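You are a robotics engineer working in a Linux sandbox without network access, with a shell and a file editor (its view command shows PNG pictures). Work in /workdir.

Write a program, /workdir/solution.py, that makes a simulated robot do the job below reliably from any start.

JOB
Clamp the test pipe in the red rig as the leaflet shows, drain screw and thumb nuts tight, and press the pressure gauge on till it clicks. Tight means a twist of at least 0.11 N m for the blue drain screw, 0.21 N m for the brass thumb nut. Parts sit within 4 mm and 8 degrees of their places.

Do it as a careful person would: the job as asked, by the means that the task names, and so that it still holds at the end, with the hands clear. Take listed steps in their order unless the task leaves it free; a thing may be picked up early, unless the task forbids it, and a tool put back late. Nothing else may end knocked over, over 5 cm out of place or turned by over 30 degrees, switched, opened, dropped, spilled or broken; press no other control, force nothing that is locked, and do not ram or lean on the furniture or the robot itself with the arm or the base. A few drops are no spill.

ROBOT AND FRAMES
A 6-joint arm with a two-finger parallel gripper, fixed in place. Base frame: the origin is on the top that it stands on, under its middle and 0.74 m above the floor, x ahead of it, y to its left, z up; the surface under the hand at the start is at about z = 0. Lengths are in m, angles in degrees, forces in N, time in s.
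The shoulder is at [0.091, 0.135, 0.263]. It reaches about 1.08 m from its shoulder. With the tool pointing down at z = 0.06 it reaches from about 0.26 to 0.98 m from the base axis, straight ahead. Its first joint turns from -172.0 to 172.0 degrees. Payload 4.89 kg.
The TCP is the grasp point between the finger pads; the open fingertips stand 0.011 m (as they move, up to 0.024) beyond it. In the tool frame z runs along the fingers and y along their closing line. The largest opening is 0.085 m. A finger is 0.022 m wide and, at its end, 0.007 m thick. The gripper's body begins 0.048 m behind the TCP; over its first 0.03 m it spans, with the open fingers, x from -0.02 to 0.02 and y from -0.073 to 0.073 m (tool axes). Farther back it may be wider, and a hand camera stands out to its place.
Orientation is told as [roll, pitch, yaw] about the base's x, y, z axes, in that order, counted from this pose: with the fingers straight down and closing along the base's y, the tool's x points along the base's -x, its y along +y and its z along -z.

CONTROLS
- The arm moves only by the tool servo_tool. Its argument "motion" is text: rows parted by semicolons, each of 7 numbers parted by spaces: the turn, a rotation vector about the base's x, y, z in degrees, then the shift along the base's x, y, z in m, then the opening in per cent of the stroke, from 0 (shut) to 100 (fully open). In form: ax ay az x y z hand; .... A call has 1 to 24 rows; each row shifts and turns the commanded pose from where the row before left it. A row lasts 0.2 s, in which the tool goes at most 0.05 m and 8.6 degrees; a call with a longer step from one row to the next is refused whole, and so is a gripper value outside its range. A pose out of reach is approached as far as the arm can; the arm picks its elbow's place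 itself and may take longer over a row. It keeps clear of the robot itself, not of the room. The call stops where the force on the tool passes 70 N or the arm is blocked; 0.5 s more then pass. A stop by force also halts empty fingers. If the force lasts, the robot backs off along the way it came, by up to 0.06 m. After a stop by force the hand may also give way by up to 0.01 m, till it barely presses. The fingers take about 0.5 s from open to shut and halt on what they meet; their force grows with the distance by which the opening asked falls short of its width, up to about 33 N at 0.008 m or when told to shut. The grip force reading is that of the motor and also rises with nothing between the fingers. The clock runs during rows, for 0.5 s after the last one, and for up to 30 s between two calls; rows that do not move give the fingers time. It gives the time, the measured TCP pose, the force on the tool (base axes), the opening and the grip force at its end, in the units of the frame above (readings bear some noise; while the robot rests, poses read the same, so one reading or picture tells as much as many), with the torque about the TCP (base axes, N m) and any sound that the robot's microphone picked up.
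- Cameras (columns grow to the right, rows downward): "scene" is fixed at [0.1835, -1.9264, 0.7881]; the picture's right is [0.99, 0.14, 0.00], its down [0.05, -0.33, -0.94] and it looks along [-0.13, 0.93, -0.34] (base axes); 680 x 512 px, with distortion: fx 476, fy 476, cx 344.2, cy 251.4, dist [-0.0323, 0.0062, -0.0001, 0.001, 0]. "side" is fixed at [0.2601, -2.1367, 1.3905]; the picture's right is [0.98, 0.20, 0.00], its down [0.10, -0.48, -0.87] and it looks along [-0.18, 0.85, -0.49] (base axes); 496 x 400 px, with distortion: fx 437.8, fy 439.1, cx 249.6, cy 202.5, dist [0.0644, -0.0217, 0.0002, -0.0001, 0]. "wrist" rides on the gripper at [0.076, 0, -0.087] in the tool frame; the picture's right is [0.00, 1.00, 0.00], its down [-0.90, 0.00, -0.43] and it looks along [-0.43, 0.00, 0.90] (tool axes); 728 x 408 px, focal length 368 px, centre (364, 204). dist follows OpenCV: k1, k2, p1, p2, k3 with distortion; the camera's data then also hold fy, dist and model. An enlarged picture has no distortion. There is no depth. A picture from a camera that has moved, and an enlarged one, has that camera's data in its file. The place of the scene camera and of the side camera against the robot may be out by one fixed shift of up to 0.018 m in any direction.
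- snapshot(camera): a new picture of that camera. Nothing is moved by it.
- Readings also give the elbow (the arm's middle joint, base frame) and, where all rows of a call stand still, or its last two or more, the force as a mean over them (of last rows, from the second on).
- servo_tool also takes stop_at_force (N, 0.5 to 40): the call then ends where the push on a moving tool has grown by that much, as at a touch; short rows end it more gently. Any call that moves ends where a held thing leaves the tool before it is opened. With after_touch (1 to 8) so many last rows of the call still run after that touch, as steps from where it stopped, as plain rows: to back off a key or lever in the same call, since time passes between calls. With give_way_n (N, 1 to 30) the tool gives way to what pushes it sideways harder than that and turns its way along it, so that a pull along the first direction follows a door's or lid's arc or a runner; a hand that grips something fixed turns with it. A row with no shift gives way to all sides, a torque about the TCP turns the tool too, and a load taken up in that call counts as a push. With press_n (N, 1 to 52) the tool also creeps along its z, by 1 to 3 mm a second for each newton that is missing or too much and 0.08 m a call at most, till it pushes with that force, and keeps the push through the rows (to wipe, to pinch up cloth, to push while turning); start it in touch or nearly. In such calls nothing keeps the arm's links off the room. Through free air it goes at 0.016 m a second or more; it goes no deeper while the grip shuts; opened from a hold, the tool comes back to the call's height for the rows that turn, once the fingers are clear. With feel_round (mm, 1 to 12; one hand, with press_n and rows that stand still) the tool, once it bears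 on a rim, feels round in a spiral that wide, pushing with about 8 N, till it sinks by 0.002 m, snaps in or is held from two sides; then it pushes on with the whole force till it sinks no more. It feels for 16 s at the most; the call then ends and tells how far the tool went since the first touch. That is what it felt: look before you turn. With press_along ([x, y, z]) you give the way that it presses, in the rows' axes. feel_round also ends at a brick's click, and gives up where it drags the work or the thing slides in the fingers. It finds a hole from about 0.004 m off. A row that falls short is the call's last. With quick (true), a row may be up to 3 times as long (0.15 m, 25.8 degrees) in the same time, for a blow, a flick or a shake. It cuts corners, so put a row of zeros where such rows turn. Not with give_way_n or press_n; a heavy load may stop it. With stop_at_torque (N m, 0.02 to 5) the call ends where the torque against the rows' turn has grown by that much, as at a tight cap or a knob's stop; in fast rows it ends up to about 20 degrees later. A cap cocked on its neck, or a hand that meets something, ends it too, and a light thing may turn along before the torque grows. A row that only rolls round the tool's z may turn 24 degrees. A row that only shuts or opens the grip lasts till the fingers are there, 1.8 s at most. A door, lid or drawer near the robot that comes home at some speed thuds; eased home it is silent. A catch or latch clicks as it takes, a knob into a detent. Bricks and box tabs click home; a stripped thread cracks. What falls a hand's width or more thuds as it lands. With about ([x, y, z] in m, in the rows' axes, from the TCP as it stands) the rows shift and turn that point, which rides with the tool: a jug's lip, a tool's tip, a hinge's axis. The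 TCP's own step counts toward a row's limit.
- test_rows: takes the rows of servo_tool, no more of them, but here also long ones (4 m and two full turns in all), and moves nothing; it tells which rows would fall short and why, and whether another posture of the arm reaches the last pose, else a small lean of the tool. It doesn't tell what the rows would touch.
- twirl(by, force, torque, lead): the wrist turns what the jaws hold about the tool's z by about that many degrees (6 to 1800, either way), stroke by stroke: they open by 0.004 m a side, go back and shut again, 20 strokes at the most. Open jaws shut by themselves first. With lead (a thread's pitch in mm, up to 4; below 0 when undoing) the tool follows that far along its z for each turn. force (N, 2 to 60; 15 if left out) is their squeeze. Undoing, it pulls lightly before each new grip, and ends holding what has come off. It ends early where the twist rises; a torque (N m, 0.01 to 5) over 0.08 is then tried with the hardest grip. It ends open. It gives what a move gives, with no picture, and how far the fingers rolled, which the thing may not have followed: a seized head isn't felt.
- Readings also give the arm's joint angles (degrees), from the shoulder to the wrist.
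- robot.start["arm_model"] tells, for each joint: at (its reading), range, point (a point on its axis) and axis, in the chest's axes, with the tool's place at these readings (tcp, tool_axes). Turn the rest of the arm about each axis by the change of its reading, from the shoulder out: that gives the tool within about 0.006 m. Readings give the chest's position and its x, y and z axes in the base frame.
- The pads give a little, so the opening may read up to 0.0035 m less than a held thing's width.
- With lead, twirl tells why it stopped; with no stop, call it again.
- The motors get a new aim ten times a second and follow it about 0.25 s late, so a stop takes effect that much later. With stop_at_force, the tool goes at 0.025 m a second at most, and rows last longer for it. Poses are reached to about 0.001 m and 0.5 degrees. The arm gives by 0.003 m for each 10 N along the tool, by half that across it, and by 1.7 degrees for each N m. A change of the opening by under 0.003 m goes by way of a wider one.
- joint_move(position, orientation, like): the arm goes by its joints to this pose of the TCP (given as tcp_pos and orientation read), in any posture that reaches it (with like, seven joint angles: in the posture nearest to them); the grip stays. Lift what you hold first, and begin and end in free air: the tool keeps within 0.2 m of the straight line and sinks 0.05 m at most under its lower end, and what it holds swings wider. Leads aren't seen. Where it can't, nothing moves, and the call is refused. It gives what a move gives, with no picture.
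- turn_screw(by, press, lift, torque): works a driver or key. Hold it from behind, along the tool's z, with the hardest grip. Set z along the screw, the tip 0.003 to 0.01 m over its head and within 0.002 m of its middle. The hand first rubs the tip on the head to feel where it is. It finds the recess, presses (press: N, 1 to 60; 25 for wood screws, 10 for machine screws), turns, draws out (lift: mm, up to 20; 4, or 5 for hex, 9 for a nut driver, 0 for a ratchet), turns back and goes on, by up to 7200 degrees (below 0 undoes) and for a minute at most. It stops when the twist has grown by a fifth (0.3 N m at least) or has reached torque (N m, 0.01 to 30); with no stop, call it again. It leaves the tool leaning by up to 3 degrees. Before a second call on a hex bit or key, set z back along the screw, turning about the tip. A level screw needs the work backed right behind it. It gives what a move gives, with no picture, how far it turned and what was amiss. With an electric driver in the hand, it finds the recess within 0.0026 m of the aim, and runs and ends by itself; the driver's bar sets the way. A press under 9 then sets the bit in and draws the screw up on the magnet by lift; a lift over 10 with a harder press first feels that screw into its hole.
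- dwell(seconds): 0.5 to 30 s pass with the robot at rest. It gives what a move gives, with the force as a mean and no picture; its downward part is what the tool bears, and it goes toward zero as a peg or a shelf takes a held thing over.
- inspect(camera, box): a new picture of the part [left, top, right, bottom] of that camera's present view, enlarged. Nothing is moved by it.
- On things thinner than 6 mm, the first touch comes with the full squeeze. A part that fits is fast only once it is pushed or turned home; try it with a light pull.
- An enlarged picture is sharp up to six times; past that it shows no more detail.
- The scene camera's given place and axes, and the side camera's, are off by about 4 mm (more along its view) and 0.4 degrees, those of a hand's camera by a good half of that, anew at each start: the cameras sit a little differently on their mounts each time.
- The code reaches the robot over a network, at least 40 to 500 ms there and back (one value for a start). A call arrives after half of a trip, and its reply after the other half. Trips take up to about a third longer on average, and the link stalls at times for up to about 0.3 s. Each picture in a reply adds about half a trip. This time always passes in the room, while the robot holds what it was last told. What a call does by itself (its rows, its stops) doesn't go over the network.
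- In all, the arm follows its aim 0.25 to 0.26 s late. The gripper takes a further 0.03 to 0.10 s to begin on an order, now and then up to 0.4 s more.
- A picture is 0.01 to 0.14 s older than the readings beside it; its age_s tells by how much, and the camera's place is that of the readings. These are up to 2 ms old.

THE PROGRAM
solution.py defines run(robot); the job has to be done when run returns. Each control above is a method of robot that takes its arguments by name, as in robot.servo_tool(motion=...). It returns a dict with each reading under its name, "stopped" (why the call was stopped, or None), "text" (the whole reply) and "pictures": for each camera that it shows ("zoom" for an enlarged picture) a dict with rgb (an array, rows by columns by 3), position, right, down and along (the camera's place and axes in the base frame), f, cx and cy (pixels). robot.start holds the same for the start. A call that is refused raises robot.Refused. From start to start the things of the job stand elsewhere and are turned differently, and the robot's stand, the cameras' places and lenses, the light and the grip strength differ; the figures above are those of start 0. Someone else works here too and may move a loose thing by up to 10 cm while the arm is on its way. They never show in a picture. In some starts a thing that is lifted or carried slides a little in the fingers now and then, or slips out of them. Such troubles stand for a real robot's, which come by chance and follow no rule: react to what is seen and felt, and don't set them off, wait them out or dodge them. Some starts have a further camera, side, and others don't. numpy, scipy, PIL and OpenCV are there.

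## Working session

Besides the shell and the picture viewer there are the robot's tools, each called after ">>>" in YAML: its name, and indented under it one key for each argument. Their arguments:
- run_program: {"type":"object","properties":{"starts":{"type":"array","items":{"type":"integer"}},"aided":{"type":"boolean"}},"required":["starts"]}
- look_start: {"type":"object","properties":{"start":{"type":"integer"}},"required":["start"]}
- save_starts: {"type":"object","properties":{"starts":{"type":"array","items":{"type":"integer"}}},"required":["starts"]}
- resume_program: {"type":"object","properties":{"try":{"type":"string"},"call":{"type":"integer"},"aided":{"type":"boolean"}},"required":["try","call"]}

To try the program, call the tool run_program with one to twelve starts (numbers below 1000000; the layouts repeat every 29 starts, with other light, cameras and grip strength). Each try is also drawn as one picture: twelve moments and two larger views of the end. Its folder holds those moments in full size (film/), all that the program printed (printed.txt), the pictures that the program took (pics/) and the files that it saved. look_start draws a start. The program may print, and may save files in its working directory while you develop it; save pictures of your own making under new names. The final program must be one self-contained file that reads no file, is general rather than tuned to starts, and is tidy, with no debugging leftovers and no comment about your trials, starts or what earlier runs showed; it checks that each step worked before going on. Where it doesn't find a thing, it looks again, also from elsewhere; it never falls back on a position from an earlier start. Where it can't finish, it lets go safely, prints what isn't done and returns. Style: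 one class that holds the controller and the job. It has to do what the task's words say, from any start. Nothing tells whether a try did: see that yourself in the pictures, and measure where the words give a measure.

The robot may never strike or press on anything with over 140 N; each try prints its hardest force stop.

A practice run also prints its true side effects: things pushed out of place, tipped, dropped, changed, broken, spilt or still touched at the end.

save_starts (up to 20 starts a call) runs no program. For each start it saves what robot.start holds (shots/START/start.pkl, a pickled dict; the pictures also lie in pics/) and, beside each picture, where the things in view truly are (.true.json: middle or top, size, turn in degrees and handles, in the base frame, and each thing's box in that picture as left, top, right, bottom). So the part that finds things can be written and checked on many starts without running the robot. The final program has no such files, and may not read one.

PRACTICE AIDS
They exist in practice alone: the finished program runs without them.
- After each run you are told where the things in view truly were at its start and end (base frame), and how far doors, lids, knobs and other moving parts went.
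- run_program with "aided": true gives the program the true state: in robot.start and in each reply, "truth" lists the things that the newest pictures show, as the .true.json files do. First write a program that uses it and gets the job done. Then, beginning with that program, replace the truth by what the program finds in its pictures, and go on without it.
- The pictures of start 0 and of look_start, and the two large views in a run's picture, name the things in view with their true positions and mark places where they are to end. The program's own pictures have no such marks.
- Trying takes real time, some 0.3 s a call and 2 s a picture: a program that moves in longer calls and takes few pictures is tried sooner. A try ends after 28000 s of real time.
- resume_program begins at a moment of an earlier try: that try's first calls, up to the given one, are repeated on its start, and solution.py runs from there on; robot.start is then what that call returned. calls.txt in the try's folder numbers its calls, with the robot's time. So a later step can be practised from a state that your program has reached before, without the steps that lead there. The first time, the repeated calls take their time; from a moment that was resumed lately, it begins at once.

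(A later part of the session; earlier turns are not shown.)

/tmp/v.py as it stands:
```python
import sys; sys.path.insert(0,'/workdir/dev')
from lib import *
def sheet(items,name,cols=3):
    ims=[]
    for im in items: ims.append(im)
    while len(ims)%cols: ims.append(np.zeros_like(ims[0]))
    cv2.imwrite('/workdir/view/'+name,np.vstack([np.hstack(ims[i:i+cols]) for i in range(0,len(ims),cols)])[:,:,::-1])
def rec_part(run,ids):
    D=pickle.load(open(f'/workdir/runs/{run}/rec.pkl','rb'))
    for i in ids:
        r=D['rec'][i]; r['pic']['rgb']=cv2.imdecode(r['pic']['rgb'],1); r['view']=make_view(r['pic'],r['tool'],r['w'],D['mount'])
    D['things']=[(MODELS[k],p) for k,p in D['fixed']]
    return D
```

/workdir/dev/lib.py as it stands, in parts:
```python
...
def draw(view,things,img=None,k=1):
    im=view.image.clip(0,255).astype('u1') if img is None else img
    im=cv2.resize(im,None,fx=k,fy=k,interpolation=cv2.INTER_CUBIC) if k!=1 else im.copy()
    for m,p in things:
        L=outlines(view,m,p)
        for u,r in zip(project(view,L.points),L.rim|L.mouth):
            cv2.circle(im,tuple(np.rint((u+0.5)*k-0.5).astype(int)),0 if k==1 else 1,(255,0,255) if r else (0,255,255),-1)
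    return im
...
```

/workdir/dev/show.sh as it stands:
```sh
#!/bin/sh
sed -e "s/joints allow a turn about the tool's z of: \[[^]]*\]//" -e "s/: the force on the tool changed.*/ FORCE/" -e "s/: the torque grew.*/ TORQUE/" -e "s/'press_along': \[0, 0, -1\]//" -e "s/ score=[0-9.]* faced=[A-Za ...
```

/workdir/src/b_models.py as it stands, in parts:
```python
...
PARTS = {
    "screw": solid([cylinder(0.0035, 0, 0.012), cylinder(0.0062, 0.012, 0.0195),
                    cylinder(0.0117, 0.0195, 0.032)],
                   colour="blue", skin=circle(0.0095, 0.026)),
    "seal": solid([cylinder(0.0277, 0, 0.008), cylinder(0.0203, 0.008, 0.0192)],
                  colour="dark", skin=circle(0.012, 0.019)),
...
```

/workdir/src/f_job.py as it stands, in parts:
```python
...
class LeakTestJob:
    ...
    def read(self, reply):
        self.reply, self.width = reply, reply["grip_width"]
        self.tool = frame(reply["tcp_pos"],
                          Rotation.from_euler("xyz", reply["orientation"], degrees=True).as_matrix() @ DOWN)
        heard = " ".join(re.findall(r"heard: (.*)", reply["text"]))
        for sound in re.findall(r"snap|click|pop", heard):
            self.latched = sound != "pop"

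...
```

>>> run_program:
  starts: [8,16,20,22,26,27,28,30,33,34]
  aided: true

```text
start 8: the program ran to its end; ended at 894 s after 409 calls; force stops 0; side effects: none; picture: runs/028_start8/film.png
truly, at the start (base frame, m): black seal middle [0.34, 0.011, 0.01], turned -50.0 degrees; test pipe middle [0.166, 0.283, 0.04], turned -110.0 degrees; orange plug middle [0.571, 0.317, 0.026], turned 65.0 degrees; clamp bar middle [0.5, 0.509, 0.006], turned -175.0 degrees; black washer middle [0.4, 0.58, 0.004], turned 106.0 degrees; black washer middle [0.255, 0.412, 0.004], turned -33.0 degrees; blue drain screw middle [0.225, 0.241, 0.017], turned 12.0 degrees; brass thumb nut middle [0.676, 0.409, 0.008], turned -55.0 degrees; brass thumb nut middle [0.356, 0.531, 0.008], turned 24.0 degrees; pressure gauge middle [0.739, 0.588, 0.039], turned -14.0 degrees; leaflet middle [0.185, 0.551, 0.133], turned 45.0 degrees
truly, at the end (base frame, m): black seal middle [0.411, 0.325, 0.026], turned -95.0 degrees; test pipe middle [0.41, 0.325, 0.064], turned 174.0 degrees; orange plug middle [0.41, 0.326, 0.118], turned 60.0 degrees; clamp bar middle [0.411, 0.325, 0.117], turned -135.0 degrees; blue drain screw middle [0.46, 0.276, 0.036], turned -156.0 degrees; brass thumb nut middle [0.369, 0.284, 0.139], turned -163.0 degrees; brass thumb nut middle [0.451, 0.366, 0.139], turned 117.0 degrees; pressure gauge middle [0.41, 0.326, 0.168], turned 45.0 degrees; leaflet middle [0.185, 0.551, 0.133], turned 45.0 degrees
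screw: tight at 0.20 N m
nut: tight at 0.28 and 0.27 N m
The pipe is clamped and the gauge is on.
calls 409 pictures 41 t 893.8 cpu 54 MB 308

start 16: the program ran to its end; ended at 760 s after 412 calls; force stops 0; side effects: none; picture: runs/028_start16/film.png
truly, at the start (base frame, m): black seal middle [0.477, 0.056, 0.01], turned 90.0 degrees; test pipe middle [0.531, -0.12, 0.04], turned -25.0 degrees; orange plug middle [0.528, -0.341, 0.026], turned 144.0 degrees; clamp bar middle [0.898, 0.005, 0.006], turned 165.0 degrees; black washer middle [0.919, -0.137, 0.004], turned 45.0 degrees; black washer middle [0.827, -0.09, 0.004], turned 123.0 degrees; blue drain screw middle [0.404, -0.193, 0.017], turned -69.0 degrees; brass thumb nut middle [1.028, -0.179, 0.008], turned -92.0 degrees; brass thumb nut middle [1.072, -0.081, 0.008], turned -16.0 degrees; pressure gauge middle [0.858, -0.193, 0.039], turned 143.0 degrees
truly, at the end (base frame, m): black seal middle [0.671, -0.11, 0.026], turned -50.0 degrees; test pipe middle [0.671, -0.11, 0.064], turned -7.0 degrees; orange plug middle [0.67, -0.11, 0.118], turned 175.0 degrees; clamp bar middle [0.67, -0.109, 0.118], turned -180.0 degrees; black washer middle [0.727, -0.11, 0.128], turned 15.0 degrees; black washer middle [0.612, -0.11, 0.128], turned 133.0 degrees; blue drain screw middle [0.67, -0.18, 0.036], turned -168.0 degrees; brass thumb nut middle [0.612, -0.11, 0.14], turned -107.0 degrees; brass thumb nut middle [0.728, -0.11, 0.14], turned -93.0 degrees; pressure gauge middle [0.67, -0.11, 0.169], turned 0.0 degrees; leaflet middle [0.748, 0.188, 0.133], turned 4.0 degrees
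screw: tight at 0.21 N m
nut: tight at 0.27 and 0.30 N m
The pipe is clamped and the gauge is on.
calls 412 pictures 47 t 760.0 cpu 64 MB 319

start 20: the program ran to its end; ended at 843 s after 432 calls; force stops 2, the hardest at 70 N; side effects: none; picture: runs/028_start20/film.png
truly, at the start (base frame, m): black seal middle [0.353, 0.013, 0.01], turned 163.0 degrees; test pipe middle [0.262, 0.085, 0.04], turned 171.0 degrees; orange plug middle [0.217, 0.257, 0.026], turned 28.0 degrees; clamp bar middle [0.507, 0.497, 0.006], turned 137.0 degrees; black washer middle [0.308, 0.307, 0.004], turned -106.0 degrees; black washer middle [0.523, 0.148, 0.004], turned -39.0 degrees; blue drain screw middle [0.601, 0.139, 0.017], turned 150.0 degrees; brass thumb nut middle [0.577, 0.503, 0.008], turned -132.0 degrees; brass thumb nut middle [0.619, 0.308, 0.008], turned 130.0 degrees; pressure gauge middle [0.473, 0.423, 0.039], turned -2.0 degrees; leaflet middle [0.22, 0.515, 0.133], turned 45.0 degrees
truly, at the end (base frame, m): black seal middle [0.445, 0.29, 0.026], turned 38.0 degrees; test pipe middle [0.445, 0.29, 0.064], turned 80.0 degrees; orange plug middle [0.446, 0.29, 0.118], turned 152.0 degrees; clamp bar middle [0.446, 0.291, 0.117], turned -135.0 degrees; blue drain screw middle [0.495, 0.24, 0.036], turned -15.0 degrees; brass thumb nut middle [0.486, 0.331, 0.139], turned -93.0 degrees; brass thumb nut middle [0.404, 0.249, 0.139], turned 37.0 degrees; pressure gauge middle [0.446, 0.29, 0.168], turned 46.0 degrees; leaflet middle [0.22, 0.515, 0.133], turned 45.0 degrees
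screw: tight at 0.38 N m
Trying again, as the seal doesn't slide in.
nut: tight at 0.53 and 0.28 N m
The pipe is clamped and the gauge is on.
calls 432 pictures 44 t 842.9 cpu 65 MB 341

start 22: the program ran to its end; ended at 845 s after 427 calls; force stops 0; side effects: none; picture: runs/028_start22/film.png
truly, at the start (base frame, m): black seal middle [0.263, -0.453, 0.01], turned -44.0 degrees; test pipe middle [0.382, -0.367, 0.04], turned -116.0 degrees; orange plug middle [0.397, -0.169, 0.026], turned 117.0 degrees; clamp bar middle [0.714, -0.432, 0.006], turned 49.0 degrees; black washer middle [0.844, -0.214, 0.004], turned -25.0 degrees; black washer middle [0.596, -0.124, 0.004], turned 105.0 degrees; blue drain screw middle [0.416, -0.501, 0.017], turned -172.0 degrees; brass thumb nut middle [0.597, -0.473, 0.008], turned 126.0 degrees; brass thumb nut middle [0.898, -0.193, 0.008], turned -179.0 degrees; pressure gauge middle [0.744, -0.293, 0.039], turned 134.0 degrees; leaflet middle [0.52, 0.009, 0.133], turned 0.0 degrees
truly, at the end (base frame, m): black seal middle [0.52, -0.31, 0.026], turned -163.0 degrees; test pipe middle [0.52, -0.31, 0.064], turned -67.0 degrees; orange plug middle [0.52, -0.31, 0.118], turned 97.0 degrees; clamp bar middle [0.519, -0.311, 0.117], turned 180.0 degrees; black washer middle [0.461, -0.31, 0.127], turned -133.0 degrees; black washer middle [0.577, -0.311, 0.127], turned -13.0 degrees; blue drain screw middle [0.52, -0.38, 0.036], turned 48.0 degrees; brass thumb nut middle [0.462, -0.31, 0.139], turned 61.0 degrees; brass thumb nut middle [0.578, -0.31, 0.139], turned -38.0 degrees; pressure gauge middle [0.52, -0.31, 0.168], turned 1.0 degrees; leaflet middle [0.52, 0.009, 0.133],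 turned 0.0 degrees
screw: tight at 0.40 N m
nut: tight at 0.27 and 0.33 N m
The pipe is clamped and the gauge is on.
calls 427 pictures 41 t 844.5 cpu 67 MB 330

start 26: the program ran to its end; ended at 925 s after 516 calls; force stops 0; side effects: none; picture: runs/028_start26/film.png
truly, at the start (base frame, m): black seal middle [0.184, -0.447, 0.01], turned 171.0 degrees; test pipe middle [0.104, -0.528, 0.04], turned 100.0 degrees; orange plug middle [0.389, -0.361, 0.026], turned -144.0 degrees; clamp bar middle [0.498, -0.841, 0.006], turned -7.0 degrees; black washer middle [0.449, -0.704, 0.004], turned -138.0 degrees; black washer middle [0.431, -0.764, 0.004], turned -89.0 degrees; blue drain screw middle [0.433, -0.508, 0.017], turned 142.0 degrees; brass thumb nut middle [0.665, -0.844, 0.008], turned 73.0 degrees; brass thumb nut middle [0.325, -0.431, 0.008], turned -27.0 degrees; pressure gauge middle [0.544, -0.595, 0.039], turned -167.0 degrees
truly, at the end (base frame, m): black seal middle [0.396, -0.552, 0.026], turned 17.0 degrees; test pipe middle [0.396, -0.552, 0.064], turned 136.0 degrees; orange plug middle [0.396, -0.552, 0.118], turned -151.0 degrees; clamp bar middle [0.396, -0.552, 0.117], turned -46.0 degrees; black washer middle [0.354, -0.511, 0.127], turned 177.0 degrees; black washer middle [0.436, -0.593, 0.127], turned -98.0 degrees; blue drain screw middle [0.347, -0.601, 0.036], turned -23.0 degrees; brass thumb nut middle [0.437, -0.592, 0.139], turned -105.0 degrees; brass thumb nut middle [0.355, -0.51, 0.139], turned -178.0 degrees; pressure gauge middle [0.396, -0.552, 0.168], turned -45.0 degrees; leaflet middle [0.587, -0.287, 0.133], turned -44.0 degrees
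screw: tight at 0.21 N m
nut: tight at 0.27 and 0.31 N m
The pipe is clamped and the gauge is on.
calls 516 pictures 48 t 925.2 cpu 64 MB 320

start 27: the program ran to its end; ended at 1904 s after 1017 calls; force stops 0; side effects: none; picture: runs/028_start27/film.png
truly, at the start (base frame, m): black seal middle [0.535, -0.136, 0.01], turned -133.0 degrees; test pipe middle [0.421, -0.25, 0.04], turned 135.0 degrees; orange plug middle [0.412, -0.397, 0.026], turned 91.0 degrees; clamp bar middle [0.471, -0.605, 0.006], turned 13.0 degrees; black washer middle [0.813, -0.472, 0.004], turned 144.0 degrees; blue drain screw middle [0.552, -0.259, 0.017], turned -9.0 degrees; brass thumb nut middle [0.821, -0.722, 0.008], turned -98.0 degrees; brass thumb nut middle [0.735, -0.401, 0.008], turned -129.0 degrees; pressure gauge middle [0.708, -0.494, 0.039], turned -136.0 degrees
truly, at the end (base frame, m): black seal middle [0.573, -0.375, 0.026], turned 13.0 degrees; test pipe middle [0.573, -0.375, 0.064], turned 174.0 degrees; orange plug middle [0.573, -0.375, 0.118], turned 115.0 degrees; clamp bar middle [0.573, -0.375, 0.118], turned -45.0 degrees; black washer middle [0.531, -0.333, 0.128], turned 140.0 degrees; blue drain screw middle [0.523, -0.424, 0.036], turned -143.0 degrees; brass thumb nut middle [0.821, -0.722, 0.008], turned -98.0 degrees; brass thumb nut middle [0.735, -0.401, 0.008], turned -129.0 degrees; pressure gauge middle [0.708, -0.494, 0.039], turned -136.0 degrees
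 0.21 N m
Trying again, as no washer is to be found within reach.
Trying again, as no washer is to be found within reach.
Trying again, as no washer is to be found within reach.
Traceback (most recent call last):
  File "solution.py", line 1621, in run
    try: (LeakTestJob.run if MODE == "job" else globals()[MODE + "_test"])(job)
         ~~~~~~~~~~~~~~~~~~~~~~~~~~~~~~~~~~~~~~~~~~~~~~~~~~~~~~~~~~~~~~~~~^^^^^
  File "solution.py", line 1539, in run
    self.insist(self.fit_part, step)
    ~~~~~~~~~~~^^^^^^^^^^^^^^^^^^^^^
  File "solution.py", line 1516, in insist
    return action(*arguments)
  File "solution.py", line 1593, in hooked
    try: out = plain(self, *a, **k)
               ~~~~~^^^^^^^^^^^^^^^
  File "solution.py", line 1377, in fit_part
    self.fetch(step.kind, [frame(place, self.rig[:3, :3] @ turn(Z, yaw)) for yaw in step.yaws],
    ~~~~~~~~~~^^^^^^^^^^^^^^^^^^^^^^^^^^^^^^^^^^^^^^^^^^^^^^^^^^^^^^^^^^^^^^^^^^^^^^^^^^^^^^^^^
  File "solution.py", line 1593, in hooked
    try: out = plain(self, *a, **k)
               ~~~~~^^^^^^^^^^^^^^^
  File "solution.py", line 1289, in fetch
    part = self.find(kind)
  File "solution.py", line 1096, in find
    self.look_round(kind, spot)
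    ~~~~~~~~~~~~~~~^^^^^^^^^^^^
  File "solution.py", line 1593, in hooked
    try: out = plain(self, *a, **k)
               ~~~~~^^^^^^^^^^^^^^^
  File "solution.py", line 1084, in look_round
    views = [*views, *self.look_over([spot], 0.33, -12), *self.look_over([spot], 0.33, 20)]
                      ~~~~~~~~~~~~~~^^^^^^^^^^^^^^^^^^^
  File "solution.py", line 1005, in look_over
    views.append(self.look_at(spot * (1, 1, 0), ways, distance))
                 ~~~~~~~~~~~~^^^^^^^^^^^^^^^^^^^^^^^^^^^^^^^^^^
  File "solution.py", line 994, in look_at
    view = self.look()
  File "solution.py", line 1614, in _looked
    view = _look(self, *a, **k); P = self.robot.pic; import sys
  File "solution.py", line 978, in look
    picture = self.robot.snapshot(camera="wrist")["pictures"]["wrist"]
              ~~~~~~~~~~~~~~~~~~~^^^^^^^^^^^^^^^^
  File "solution.py", line 1574, in call
    if s.job and (s.job.reply["t"] > 1900 or s.n > 1500): raise SystemError("dev limit")
                                                          ^^^^^^^^^^^^^^^^^^^^^^^^^^^^^^
SystemError: dev limit

calls 1018 pictures 275 t 1904.4 cpu 467 MB 503

start 28: the program ran to its end; ended at 737 s after 376 calls; force stops 0; side effects: none; picture: runs/028_start28/film.png
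truly, at the start (base frame, m): black seal middle [0.277, -0.453, 0.01], turned -117.0 degrees; test pipe middle [0.193, -0.5, 0.04], turned 60.0 degrees; orange plug middle [0.295, -0.189, 0.026], turned -4.0 degrees; clamp bar middle [0.561, -0.539, 0.006], turned -91.0 degrees; black washer middle [0.453, -0.782, 0.004], turned -174.0 degrees; black washer middle [0.413, -0.723, 0.004], turned -169.0 degrees; blue drain screw middle [0.151, -0.448, 0.017], turned -167.0 degrees; brass thumb nut middle [0.536, -0.762, 0.008], turned 46.0 degrees; brass thumb nut middle [0.368, -0.423, 0.008], turned 52.0 degrees; pressure gauge middle [0.683, -0.603, 0.039], turned 167.0 degrees; leaflet middle [0.621, -0.326, 0.133], turned -45.0 degrees
truly, at the end (base frame, m): black seal middle [0.396, -0.552, 0.026], turned 138.0 degrees; test pipe middle [0.396, -0.552, 0.064], turned 81.0 degrees; orange plug middle [0.396, -0.552, 0.118], turned -10.0 degrees; clamp bar middle [0.396, -0.551, 0.118], turned -45.0 degrees; black washer middle [0.355, -0.511, 0.128], turned 161.0 degrees; black washer middle [0.437, -0.592, 0.128], turned -173.0 degrees; blue drain screw middle [0.346, -0.601, 0.036], turned 128.0 degrees; brass thumb nut middle [0.437, -0.593, 0.14], turned 5.0 degrees; brass thumb nut middle [0.355, -0.511, 0.14], turned 122.0 degrees; pressure gauge middle [0.396, -0.552, 0.169], turned -45.0 degrees; leaflet middle [0.621, -0.326, 0.133], turned -45.0 degrees
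screw: tight at 0.23 N m
nut: tight at 0.26 and 0.28 N m
The pipe is clamped and the gauge is on.
calls 376 pictures 41 t 737.4 cpu 52 MB 312

start 30: the program ran to its end; ended at 791 s after 444 calls; force stops 0; side effects: none; picture: runs/028_start30/film.png
truly, at the start (base frame, m): black seal middle [0.505, -0.531, 0.01], turned 86.0 degrees; test pipe middle [0.203, -0.365, 0.04], turned 78.0 degrees; orange plug middle [0.114, -0.306, 0.026], turned 93.0 degrees; clamp bar middle [0.551, -0.414, 0.012], turned 152.0 degrees; black washer middle [0.627, -0.576, 0.004], turned -73.0 degrees; black washer middle [0.443, -0.264, 0.004], turned -41.0 degrees; blue drain screw middle [0.296, -0.371, 0.017], turned 80.0 degrees; brass thumb nut middle [0.268, -0.575, 0.008], turned -20.0 degrees; brass thumb nut middle [0.286, -0.728, 0.008], turned -127.0 degrees; pressure gauge middle [0.411, -0.371, 0.043], turned -120.0 degrees; leaflet middle [0.595, -0.218, 0.133], turned -44.0 degrees
truly, at the end (base frame, m): black seal middle [0.361, -0.445, 0.026], turned -95.0 degrees; test pipe middle [0.362, -0.445, 0.064], turned 96.0 degrees; orange plug middle [0.361, -0.445, 0.118], turned 88.0 degrees; clamp bar middle [0.361, -0.446, 0.118], turned 135.0 degrees; black washer middle [0.32, -0.404, 0.128], turned -117.0 degrees; black washer middle [0.402, -0.487, 0.128], turned -136.0 degrees; blue drain screw middle [0.311, -0.495, 0.036], turned -6.0 degrees; brass thumb nut middle [0.32, -0.404, 0.14], turned 32.0 degrees; brass thumb nut middle [0.402, -0.486, 0.14], turned -153.0 degrees; pressure gauge middle [0.361, -0.445, 0.169], turned -45.0 degrees; leaflet middle [0.595, -0.218, 0.133], turned -44.0 degrees
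screw: tight at 0.27 N m
nut: tight at 0.26 and 0.33 N m
The pipe is clamped and the gauge is on.
calls 444 pictures 50 t 790.8 cpu 72 MB 384

start 33: the program ran to its end; ended at 918 s after 480 calls; force stops 0; side effects: none; picture: runs/028_start33/film.png
truly, at the start (base frame, m): black seal middle [0.36, -0.279, 0.01], turned 19.0 degrees; test pipe middle [0.57, -0.08, 0.04], turned 41.0 degrees; orange plug middle [0.436, -0.188, 0.026], turned 136.0 degrees; clamp bar middle [0.779, -0.361, 0.011], turned 44.0 degrees; black washer middle [0.698, -0.311, 0.004], turned 19.0 degrees; blue drain screw middle [0.411, -0.083, 0.023], turned 114.0 degrees; brass thumb nut middle [0.714, -0.475, 0.008], turned -176.0 degrees; brass thumb nut middle [0.806, -0.583, 0.008], turned 101.0 degrees; pressure gauge middle [0.444, -0.511, 0.039], turned 59.0 degrees
truly, at the end (base frame, m): black seal middle [0.573, -0.304, 0.026], turned -87.0 degrees; test pipe middle [0.573, -0.304, 0.064], turned -23.0 degrees; orange plug middle [0.573, -0.304, 0.118], turned 139.0 degrees; clamp bar middle [0.572, -0.304, 0.118], turned 135.0 degrees; blue drain screw middle [0.523, -0.353, 0.036], turned -1.0 degrees; brass thumb nut middle [0.532, -0.263, 0.14], turned -45.0 degrees; brass thumb nut middle [0.614, -0.345, 0.14], turned 168.0 degrees; pressure gauge middle [0.573, -0.304, 0.169], turned -45.0 degrees; leaflet middle [0.798, -0.079, 0.133], turned -45.0 degrees
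screw: tight at 0.21 N m
nut: tight at 0.28 and 0.28 N m
The pipe is clamped and the gauge is on.
calls 480 pictures 69 t 918.0 cpu 98 MB 386

start 34: the program ran to its end; ended at 924 s after 485 calls; force stops 0; side effects: none; picture: runs/028_start34/film.png
truly, at the start (base frame, m): black seal middle [0.392, -0.396, 0.01], turned 49.0 degrees; test pipe middle [0.291, -0.439, 0.04], turned 174.0 degrees; orange plug middle [0.185, -0.579, 0.026], turned -112.0 degrees; clamp bar middle [0.457, -0.712, 0.006], turned 27.0 degrees; black washer middle [0.516, -0.594, 0.004], turned -62.0 degrees; black washer middle [0.471, -0.385, 0.004], turned -89.0 degrees; blue drain screw middle [0.302, -0.352, 0.017], turned 93.0 degrees; brass thumb nut middle [0.567, -0.775, 0.008], turned 177.0 degrees; brass thumb nut middle [0.636, -0.554, 0.008], turned 54.0 degrees; pressure gauge middle [0.711, -0.8, 0.039], turned 27.0 degrees
truly, at the end (base frame, m): black seal middle [0.396, -0.552, 0.026], turned -27.0 degrees; test pipe middle [0.396, -0.553, 0.064], turned -172.0 degrees; orange plug middle [0.396, -0.552, 0.118], turned -86.0 degrees; clamp bar middle [0.396, -0.552, 0.117], turned 134.0 degrees; black washer middle [0.354, -0.511, 0.127], turned -93.0 degrees; black washer middle [0.436, -0.593, 0.127], turned 154.0 degrees; blue drain screw middle [0.347, -0.601, 0.036], turned 33.0 degrees; brass thumb nut middle [0.437, -0.592, 0.139], turned 16.0 degrees; brass thumb nut middle [0.355, -0.51, 0.139], turned -66.0 degrees; pressure gauge middle [0.396, -0.552, 0.168], turned -45.0 degrees; leaflet middle [0.608, -0.332, 0.133], turned -44.0 degrees
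screw: tight at 0.18 N m
Trying again, as the nut has left the fingers.
Trying again, as the nut has left the fingers.
nut: tight at 0.30 and 0.29 N m
The pipe is clamped and the gauge is on.
calls 485 pictures 52 t 923.9 cpu 68 MB 307
```

```bash
cd /workdir; dev/show.sh runs/028_start27/log.txt | sed -n '/=> survey/,/rig (/p' | cut -c1-150; dev/show.sh runs/028_start27/log.txt | grep "TRUE" | grep -v "TRUE \[\]" | grep -i "washer\|look_round" | cut -c1-200 | head -20; echo; dev/show.sh runs/028_start20/log.txt | sed -n '/fit_part {seal}/,/fit_part {pipe}/p' | cut -c1-220
```

```text
=> survey None {screw (553.1 -260.1 0.0)y0 t0.0}
 {seal (535.4 -137.1 0.0)y-0 t0.0}
 {pipe (421.5 -251.4 0.0)y-0 t0.0}
 {plug (412.2 -397.8 0.0)y-0 t0.0}
 {bar (471.0 -605.1 0.3)y13 t0.7}
 {washer (812.8 -473.7 0.0)y-0 t0.0}
 {washer (457.4 -346.7 0.0)y-0 t0.0}
 {nut (735.0 -402.2 0.0)y0 t0.0}
 {nut (820.4 -722.7 0.0)y0 t0.0}
 {gauge (708.2 -494.8 0.0)y43 t0.0}
 rig (573.1 -375.6 -0.0)y-45 t0.0 leaflet (858.5 -225.8 -0.0)y-41 t0.0 mount (0.3 1.2 -2.2) cpu20
..=> look_round None {screw (523.0 -425.5 23.7)y0 t2.4}[2] TRUE [((523.0 -424.0 26.5) 140.0 0)] cpu25
..=> look_round None {screw (523.7 -424.9 20.4)y-1 t3.7}[4] TRUE [((523.0 -424.0 26.5) 154.0 0)] cpu34
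...=> look_round None {plug (346.2 -459.3 0.0)y-1 t0.0}[0] TRUE [((346.0 -459.0 0.0) 89.0 0)] cpu51
..=> confirm True {washer (813.5 -473.2 -0.0)y-0 t0.0} TRUE [((813.0 -472.0 0.0) 144.0 0)] cpu58
..=> look_round None {washer (457.0 -346.8 0.0)y1 t0.0}[0] TRUE [((531.0 -333.0 124.0) 140.0 0) ((457.0 -346.0 0.0) 146.0 0)] cpu63
..=> look_round None {washer (551.2 -401.2 26.8)y-138 t90.0}[90 90 90] TRUE [((531.0 -333.0 124.0) 140.0 0) ((457.0 -346.0 0.0) 146.0 0)] cpu68
..=> look_round None TRUE [((531.0 -333.0 124.0) 140.0 0) ((457.0 -346.0 0.0) 146.0 0)] cpu71
..=> look_round None {washer (674.3 -346.1 26.8)y131 t90.0}[90] TRUE [((531.0 -333.0 124.0) 140.0 0) ((457.0 -346.0 0.0) 146.0 0)] cpu75
...=> look_round None {washer (609.9 -280.7 11.1)y-131 t90.0}[90 0] TRUE [((531.0 -333.0 124.0) 140.0 0)] cpu79
...=> look_round None TRUE [((531.0 -333.0 124.0) 140.0 0) ((457.0 -346.0 0.0) 146.0 0)] cpu84
..=> confirm False {washer (609.9 -280.7 11.1)y-131 t90.0} TRUE [((531.0 -333.0 124.0) 140.0 0) ((457.0 -346.0 0.0) 146.0 0)] cpu84
..=> look_round None TRUE [((531.0 -333.0 124.0) 140.0 0) ((457.0 -346.0 0.0) 146.0 0)] cpu88
..=> look_round None TRUE [((531.0 -333.0 124.0) 140.0 0) ((457.0 -346.0 0.0) 146.0 0)] cpu92
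..=> look_round None TRUE [((531.0 -333.0 124.0) 140.0 0) ((457.0 -346.0 0.0) 146.0 0)] cpu95
..=> look_round None {washer (675.6 -194.9 11.1)y49 t79.9}[80] TRUE [((531.0 -333.0 124.0) 140.0 0) ((457.0 -346.0 0.0) 146.0 0)] cpu99
..=> look_round None TRUE [((531.0 -333.0 124.0) 140.0 0) ((457.0 -346.0 0.0) 146.0 0)] cpu104
..=> look_round None TRUE [((531.0 -333.0 124.0) 140.0 0) ((457.0 -346.0 0.0) 146.0 0)] cpu107
..=> look_round None TRUE [((531.0 -333.0 124.0) 140.0 0) ((457.0 -346.0 0.0) 146.0 0)] cpu110
..=> look_round None {washer (612.1 -282.5 11.1)y45 t90.0}[90] TRUE [((531.0 -333.0 124.0) 140.0 0) ((457.0 -346.0 0.0) 146.0 0)] cpu113
...=> look_round None TRUE [((531.0 -333.0 124.0) 140.0 0) ((457.0 -346.0 0.0) 146.0 0)] cpu119

fit_part {seal}
.fetch seal [36] 0
..approach {seal (352.2 13.1 0.0)y-1 t0.0} [36] 0 [0]
 #106 t228 servo12 (353.2 9.2 126.2) o [-0.3 -19.9 129.8] j -162.4 F [0.7 0.1 -0.5] T [0.02 -0.03 0.02] w85.2 g0
..=> approach {(2.5 -3.0 34.4)y-50 t160.0 width=0.041 lean=20.000 offset=0 cost=3.334} direct cpu34
..confirm {seal (352.2 13.1 0.0)y-1 t0.0}
 #107 look 12 confirm
..=> confirm True {seal (352.1 12.7 0.0)y1 t0.0} TRUE [((353.0 13.0 0.0) 163.0 0)] cpu35
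..approach {seal (352.1 12.7 0.0)y1 t0.0} [36] 0 [0]
..=> approach {(2.5 -3.0 34.4)y-50 t160.0 width=0.041 lean=20.000 offset=0 cost=3.334} direct cpu37
..pick_up {seal (352.1 12.7 0.0)y1 t0.0} {(2.5 -3.0 34.4)y-50 t160.0 width=0.041 lean=20.000 offset=0 cost=3.334}
 #109 t232 servo1 (354.7 9.9 126.4) o [0.2 -20.1 130.5] j -162.5 F [-0.2 0.1 0.5] T [0.01 -0.01 0.0] w55.0 g0
 #110 t237 servo19 {stop_at_force: 5} (354.0 10.5 34.6) o [0.2 -20.1 130.5] j -162.4 F [-0.2 -0.7 0.5] T [-0.01 0.01 -0.01] w55.0 g0
 #111 t238 servo1 (354.3 10.2 35.0) o [0.0 -19.9 130.5] j -162.6 F [-0.09 0.03 0.51] T [-0.04 -0.01 -0.01] w40.4 g43
 #112 t240 servo3 {stop_at_force: 15} (354.0 10.9 46.5) u11.5 o [0.0 -19.9 130.5] j -162.5 F [0.5 -0.4 -0.2] T [0.02 0.03 -0.01] w40.4 g44
..=> pick_up True cpu37
.feed {seal}
 #114 t246 servo24 (441.4 287.5 218.4) u183.4 o [0.0 -20.2 34.9] j -16.3 F [0.3 -0.3 0.3] T [0.0 0.02 0.03] w40.4 g44
 #115 t247 servo6 (442.3 287.8 77.4) u42.4 o [0.0 -20.0 35.0] j -16.4 F [-0.1 -0.4 -1.5] T [0.0 0.01 0.0] w40.4 g44
..measure_hold
 #116 look 13 measure_hold
..=> measure_hold None in tool (9.5 0.1 34.6) tilt -20.3 was (8.8 -0.0 34.0) base (444.6 289.5 41.7)y-95 t0.3 TRUE [((445.0 290.0 42.0) 68.0 0)] cpu37
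 #117 t250 servo11 {stop_at_force: 8} (442.2 287.2 63.3) u27.6 o [0.0 -19.9 35.0] j -16.4 F [0.6 0.3 1.3] T [-0.03 0.1 0.01] w40.4 g44 stopped in row 8 FORCE
 #118 t252 servo12 {press_n: 6 give_way_n: 2 } (441.7 287.2 62.9) u27.2 o [-0.7 -19.6 35.0] j -16.1 F [-1.74 0.51 6.13] T [-0.02 -0.04 -0.02] w40.4 g43 stopped in row 7: the force on the tool passed its limit at 70 N (th
 #119 t254 servo12 {press_n: 8 feel_round: 3 } (441.7 288.1 62.8) u27.1 o [-1.1 -19.5 34.9] j -15.5 F [-2.92 -0.7 7.91] T [0.02 0.05 0.02] w40.4 g44 the tool went since the first touch: [0.0001 0.0008 0.0001] stopped in 
.=> feed False cpu37
.back_off {seal} doesnt slide in
 #120 t255 servo4 {give_way_n: 1} (441.8 288.1 62.8) u27.1 o [-1.1 -19.5 34.9] j -15.6 F [0.11 0.0 0.02] T [0.02 0.01 -0.03] w40.4 g44
 #121 t256 servo2 (442.6 289.1 79.5) u43.8 o [-1.1 -19.5 34.9] j -15.5 F [-0.4 -0.1 -0.9] T [-0.01 0.01 0.01] w40.4 g44
..!! back_off RuntimeError("the seal doesnt slide in")
.!! fit_part RuntimeError("the seal doesnt slide in")
fit_part {seal}
.set_aside
 #123 t261 servo19 (638.0 189.2 129.8) u94.1 o [0.1 -20.5 -19.9] j 27.7 F [-0.1 1.5 -0.3] T [-0.01 -0.06 0.0] w40.4 g44
..measure_hold
 #124 look 14 measure_hold
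..=> measure_hold None in tool (9.5 0.0 35.1) tilt -20.4 was (9.5 0.1 34.6) base (641.2 188.1 93.6)y-150 t0.1 TRUE [((641.0 188.0 95.0) 13.0 0)] cpu37
 #125 t266 servo17 {stop_at_force: 5} (636.5 190.0 49.6) u13.4 o [0.0 -20.4 -19.9] j 27.8 F [-0.9 1.4 -0.3] T [0.01 -0.01 0.02] w40.4 g44
 #126 t268 servo10 {stop_at_force: 3} (637.5 190.2 35.1) u-1.1 o [0.0 -20.4 -19.9] j 27.8 F [0.8 -0.3 0.5] T [0.03 0.06 0.01] w40.4 g43 stopped in row 9 FORCE
..let_go
 #127 t270 servo1 (637.5 190.2 35.0) o [0.0 -20.4 -19.9] j 27.8 F [0.01 -0.03 0.24] T [0.01 -0.02 -0.01] w54.1 g0
 #128 t271 servo2 (635.4 189.4 105.2) o [0.1 -20.4 -19.9] j 27.7 F [0.3 -0.8 -0.1] T [0.01 0.0 -0.02] w54.1 g0
 #129 t272 servo1 (635.6 189.4 105.0) o [0.0 -20.4 -19.9] j 27.8 F [-0.07 -0.14 0.15] T [0.01 0.01 0.02] w85.1 g0
.fetch seal [36] 0
..approach {seal (640.0 190.0 0.0)y-150 t0.0} [36] 0 [0]
..=> approach {(0.0 0.0 32.0)y-50 t180.0 width=0.041 lean=0.000 offset=0 cost=0.006} direct cpu39
..confirm {seal (640.0 190.0 0.0)y-150 t0.0}
 #131 look 15 confirm
..=> confirm True {seal (639.3 189.2 -0.0)y-150 t0.0} TRUE [((641.0 189.0 0.0) 13.0 0)] cpu39
..approach {seal (639.3 189.2 -0.0)y-150 t0.0} [36] 0 [0]
..=> approach {(0.0 0.0 32.0)y-50 t180.0 width=0.041 lean=0.000 offset=0 cost=0.006} direct cpu41
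..pick_up {seal (639.3 189.2 -0.0)y-150 t0.0} {(0.0 0.0 32.0)y-50 t180.0 width=0.041 lean=0.000 offset=0 cost=0.006}
 #133 t277 servo3 (637.8 189.5 105.5) o [-0.1 -0.2 -19.9] j 25.4 F [-0.6 1.2 0.2] T [0.04 -0.02 0.01] w55.3 g0
 #134 t281 servo15 {stop_at_force: 5} (640.1 189.5 31.3) o [-0.1 -0.2 -19.9] j 25.4 F [-0.9 0.6 -0.3] T [0.02 0.02 -0.04] w55.3 g0
 #135 t282 servo1 (639.6 189.6 31.5) o [0.2 0.0 -19.9] j 25.2 F [-0.52 -0.3 2.01] T [-0.04 0.0 0.01] w40.4 g44
 #136 t284 servo3 {stop_at_force: 15} (639.7 190.8 43.7) u12.2 o [0.2 0.0 -19.9] j 25.3 F [-0.6 -0.2 -1.1] T [0.0 0.02 -0.03] w40.4 g43
..=> pick_up True cpu41
.feed {seal}
 #138 t289 servo19 (446.7 292.6 76.4) u44.9 o [-0.1 0.0 4.8] j 16.3 F [0.3 0.0 0.1] T [0.03 0.0 -0.01] w40.4 g44
..measure_hold
 #139 look 16 measure_hold
..=> measure_hold None in tool (-0.1 -0.1 32.3) tilt -0.6 was (0.2 -0.0 31.5) base (446.8 292.5 44.1)y-125 t0.6 TRUE [((448.0 293.0 45.0) 38.0 0)] cpu41
 #140 t292 servo11 {stop_at_force: 8} (444.2 289.6 49.7) u17.4 o [0.0 -0.5 4.8] j 16.1 F [0.3 0.8 0.5] T [0.02 0.03 -0.01] w40.4 g43 stopped in row 11 FORCE
.=> feed True cpu41
.let_go
 #141 t293 servo1 (444.2 289.6 49.7) o [0.0 -0.5 4.8] j 16.1 F [-0.05 0.24 -0.55] T [-0.01 -0.01 0.03] w55.5 g0
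 #142 t294 servo2 (444.4 288.9 119.4) o [0.0 -0.6 4.8] j 16.0 F [0.3 0.6 -0.4] T [-0.02 0.03 0.02] w55.5 g0
 #143 t295 servo1 (444.2 288.6 119.2) o [0.0 -0.5 4.8] j 16.0 F [-0.14 -0.18 0.05] T [0.03 -0.01 0.03] w85.4 g0
.sits {seal} (444.7 289.6 16.0)y-125 t0.0
 #144 look 17 sits
.=> sits (444.8 289.7 16.0)y-125 t0.1 TRUE [((446.0 290.0 16.0) 38.0 0)] cpu41
fit_part {pipe}
```

```bash
cd /workdir && grep -n "#11[89] " runs/028_start20/log.txt | cut -c1-600; dev/show.sh runs/028_start27/log.txt | sed -n '/fit_part {washer}/,$p' | sed -n '33,75p' | cut -c1-200; dev/show.sh runs/028_start27/log.txt | sed -n '/fit_part {screw}/,/fit_part {seal}/p' | grep -v "#" | head -40 | cut -c1-200
```

```text
166:    #118 t252 servo12 {'press_n': 6, 'give_way_n': 2, 'press_along': [0, 0, -1]} (441.7 287.2 62.9) u27.2 o [-0.7, -19.6, 35.0] j -16.1 F [-1.74, 0.51, 6.13] T [-0.02, -0.04, -0.02] w40.4 g43 stopped in row 7: the force on the tool passed its limit at 70 N (the readings are from after the stop); the commanded pose is now the measured one
167:    #119 t254 servo12 {'press_n': 8, 'feel_round': 3, 'press_along': [0, 0, -1]} (441.7 288.1 62.8) u27.1 o [-1.1, -19.5, 34.9] j -15.5 F [-2.92, -0.7, 7.91] T [0.02, 0.05, 0.02] w40.4 g44 the tool went since the first touch: [0.0001, 0.0008, 0.0001] stopped in row 5: the force on the tool passed its limit at 70 N (the readings are from after the stop); the commanded pose is now the measured one
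..approach {washer (457.4 -346.7 0.0)y-0 t0.0} [36] 0 [0]
..=> approach None NONE cpu60
..look_round washer (457.4 -346.7 0.0) ()
 #250 t481 servo10 (508.5 -402.4 207.9) o [-3.4 37.2 -56.9] j 2.3 F [0.1 -0.1 -0.6] T [-0.01 0.01 0.01] w85.1 g0
 #251 look 38 look_at
 #253 t485 servo10 (410.2 -325.6 215.1) o [10.0 8.1 -68.5] j 3.7 F [-0.16 -0.2 0.1] T [0.0 0.0 -0.03] w85.1 g0
 #254 look 39 look_at
..=> look_round None {washer (457.0 -346.8 0.0)y1 t0.0}[0] TRUE [((531.0 -333.0 124.0) 140.0 0) ((457.0 -346.0 0.0) 146.0 0)] cpu63
..approach {washer (457.0 -346.8 0.0)y1 t0.0} [36] 0 [0]
..=> approach None NONE cpu64
..drag_out {washer (457.0 -346.8 0.0)y1 t0.0}
..=> drag_out False cpu64
..look_round washer (457.4 -346.7 0.0)
 #256 t492 servo10 (508.6 -402.0 206.9) o [-3.7 37.4 -57.3] j 2.6 F [-0.4 -0.4 -0.2] T [0.01 0.02 -0.02] w85.1 g0
 #257 look 40 look_at
 #259 t496 servo10 (409.4 -325.6 214.8) o [10.0 8.1 -68.6] j 3.7 F [-0.14 0.02 0.16] T [-0.02 0.0 0.02] w85.1 g0
 #260 look 41 look_at
..=> look_round None {washer (551.2 -401.2 26.8)y-138 t90.0}[90 90 90] TRUE [((531.0 -333.0 124.0) 140.0 0) ((457.0 -346.0 0.0) 146.0 0)] cpu68
..approach {washer (551.2 -401.2 26.8)y-138 t90.0} [36] 0 [0]
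..=> approach None NONE cpu68
..drag_out {washer (551.2 -401.2 26.8)y-138 t90.0}
..=> drag_out False cpu68
..look_round washer (457.4 -346.7 0.0)
 #262 t502 servo10 (509.3 -401.4 207.6) o [-3.7 37.1 -57.3] j 2.7 F [-0.1 0.2 -0.2] T [0.0 -0.01 -0.02] w85.1 g0
 #263 look 42 look_at
 #265 t506 servo10 (409.2 -325.3 215.3) o [10.1 8.0 -68.3] j 3.4 F [-0.05 -0.16 -0.03] T [0.0 0.02 -0.02] w85.1 g0
 #266 look 43 look_at
..=> look_round None TRUE [((531.0 -333.0 124.0) 140.0 0) ((457.0 -346.0 0.0) 146.0 0)] cpu71
..look_round washer (502.2 -446.1 -0.0)
 #268 t512 servo10 (550.8 -503.7 208.2) o [-2.6 37.3 -56.8] j 0.7 F [0.1 0.0 0.7] T [-0.02 -0.02 0.02] w85.1 g0
 #269 look 44 look_at
 #271 t515 servo10 (458.6 -420.3 215.1) o [8.9 7.3 -68.7] j 4.8 F [0.02 0.15 -0.22] T [-0.01 -0.01 0.0] w85.1 g0
 #272 look 45 look_at
..=> look_round None {washer (674.3 -346.1 26.8)y131 t90.0}[90] TRUE [((531.0 -333.0 124.0) 140.0 0) ((457.0 -346.0 0.0) 146.0 0)] cpu75
..approach {washer (674.3 -346.1 26.8)y131 t90.0} [36] 0 [0]
..=> approach None NONE cpu75
..drag_out {washer (674.3 -346.1 26.8)y131 t90.0}
 #274 t523 servo15 (671.1 -342.7 132.6) o [-0.1 0.1 -130.3] j 90.0 F [0.6 -0.2 0.7] T [0.0 0.0 -0.02] w85.1 g0
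 #275 t524 servo1 (671.0 -342.7 132.5) o [-0.1 0.1 -130.3] j 90.0 F [-0.2 0.03 -0.02] T [0.01 -0.05 0.0] w0.0 g21
 #276 t528 servo16 {stop_at_force: 4} (670.2 -343.0 54.7) o [-0.1 0.1 -130.3] j 89.9 F [-0.2 0.3 0.0] T [-0.01 0.02 0.0] w0.0 g22
 #277 t531 servo12 {press_n: 7 give_way_n: 10} (695.5 -385.4 23.8) o [-0.2 0.1 -130.4] j 88.8 F [-4.3 5.0 10.5] T [0.06 0.1 -0.03] w0.0 g21
 #278 t533 servo3 (696.4 -386.1 111.2) o [-0.1 0.1 -130.3] j 88.7 F [0.4 -0.4 -0.4] T [0.01 0.0 0.01] w0.0 g22
...look_round washer (695.5 -385.5 62.2) ()
fit_part {screw}
.fetch screw [36] -165
..approach {screw (553.1 -260.1 0.0)y0 t0.0} [36] -165 [0]
..=> approach {(0.0 0.0 42.6)y30 t180.0 width=0.025 lean=0.000 offset=0 cost=0.312} direct cpu21
..confirm {screw (553.1 -260.1 0.0)y0 t0.0}
..=> confirm True {screw (552.5 -259.8 0.0)y-2 t0.0} TRUE [((552.0 -259.0 0.5) -9.0 0)] cpu21
..approach {screw (552.5 -259.8 0.0)y-2 t0.0} [36] -165 [0]
..=> approach {(0.0 0.0 42.6)y130 t180.0 width=0.025 lean=0.000 offset=0 cost=0.244} direct cpu22
..pick_up {screw (552.5 -259.8 0.0)y-2 t0.0} {(0.0 0.0 42.6)y130 t180.0 width=0.025 lean=0.000 offset=0 cost=0.244}
..=> pick_up True cpu22
.feed {screw}
..!! feed RuntimeError(the screw has left the fingers)
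.!! fit_part RuntimeError(the screw has left the fingers)
fit_part {screw}
.fetch screw [36] -165
..look_round screw (522.5 -424.3 94.7)
..=> look_round None {screw (523.0 -425.5 23.7)y0 t2.4}[2] TRUE [((523.0 -424.0 26.5) 140.0 0)] cpu25
..approach {screw (523.0 -425.5 23.7)y0 t2.4} [36] -165 [0]
..=> approach {(0.0 0.0 42.6)y130 t180.0 width=0.025 lean=0.000 offset=0 cost=0.001} direct cpu26
..confirm {screw (523.0 -425.5 23.7)y0 t2.4}
..=> confirm True {screw (523.7 -426.2 23.7)y0 t2.4} TRUE [((523.0 -424.0 26.5) 140.0 0)] cpu26
..approach {screw (523.7 -426.2 23.7)y0 t2.4} [36] -165 [0]
..=> approach {(0.0 0.0 42.6)y130 t180.0 width=0.025 lean=0.000 offset=0 cost=0.001} direct cpu27
..pick_up {screw (523.7 -426.2 23.7)y0 t2.4} {(0.0 0.0 42.6)y130 t180.0 width=0.025 lean=0.000 offset=0 cost=0.001}
...let_go
..=> pick_up False cpu27
..approach {screw (523.7 -426.2 23.7)y0 t2.4} [36] -165 [1]
..=> approach {(0.0 0.0 42.6)y-150 t180.0 width=0.025 lean=0.000 offset=0 cost=0.200} direct cpu28
..confirm {screw (523.7 -426.2 23.7)y0 t2.4}
..=> confirm True {screw (524.6 -425.8 23.7)y0 t2.4} TRUE [((523.0 -424.0 26.5) 140.0 0)] cpu28
..approach {screw (524.6 -425.8 23.7)y0 t2.4} [36] -165 [1]
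..=> approach {(0.0 0.0 42.6)y-150 t180.0 width=0.025 lean=0.000 offset=0 cost=0.001} direct cpu29
..pick_up {screw (524.6 -425.8 23.7)y0 t2.4} {(0.0 0.0 42.6)y-150 t180.0 width=0.025 lean=0.000 offset=0 cost=0.001}
...let_go
..=> pick_up False cpu29
..approach {screw (524.6 -425.8 23.7)y0 t2.4} [36] -165 [2]
..=> approach {(0.0 0.0 42.6)y-120 t180.0 width=0.025 lean=0.000 offset=0 cost=0.075} direct cpu30
..confirm {screw (524.6 -425.8 23.7)y0 t2.4}
..=> confirm True {screw (521.7 -426.6 26.3)y1 t6.2} TRUE [((523.0 -424.0 26.5) 140.0 0)] cpu30
..approach {screw (521.7 -426.6 26.3)y1 t6.2} [36] -165 [2]
```

```bash
cd /workdir && export OMP_NUM_THREADS=1 && grep -n " look " runs/028_start27/log.txt | sed -n '10,42p' | awk '{printf "%s %s | ", $4, $5}'; cat > /tmp/a.py <<'E'
exec(open('/tmp/v.py').read())
D=rec_part('028_start27',range(0,45)); E=rec_part('028_start20',[13])
ids=[i for i in range(45) if D['rec'][i]['tag']=='look_at' and i>25][:3]
print(ids)
ims=[draw(D['rec'][i]['view'],[(PARTS[k],p) for k,p in D['rec'][i]['loose'] if k=='washer']) for i in ids]
ims+=[draw(E['rec'][13]['view'],E['things'][:1])]
sheet(ims,'a.png',2)
E
python3 /tmp/a.py
```

```text
9 confirm | 10 look_at | 11 look_at | 12 confirm | 13 confirm | 14 confirm | 15 look_at | 16 look_at | 17 confirm | 18 measure_hold | 19 sits | 20 confirm | 21 measure_hold | 22 sits | 23 confirm | 24 measure_hold | 25 sits | 26 confirm | 27 look_at | 28 look_at | 29 confirm | 30 measure_hold | 31 sits | 32 confirm | 33 measure_hold | 34 sits | 35 confirm | 36 measure_hold | 37 sits | 38 look_at | 39 look_at | 40 look_at | 41 look_at | [27, 28, 38]
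```

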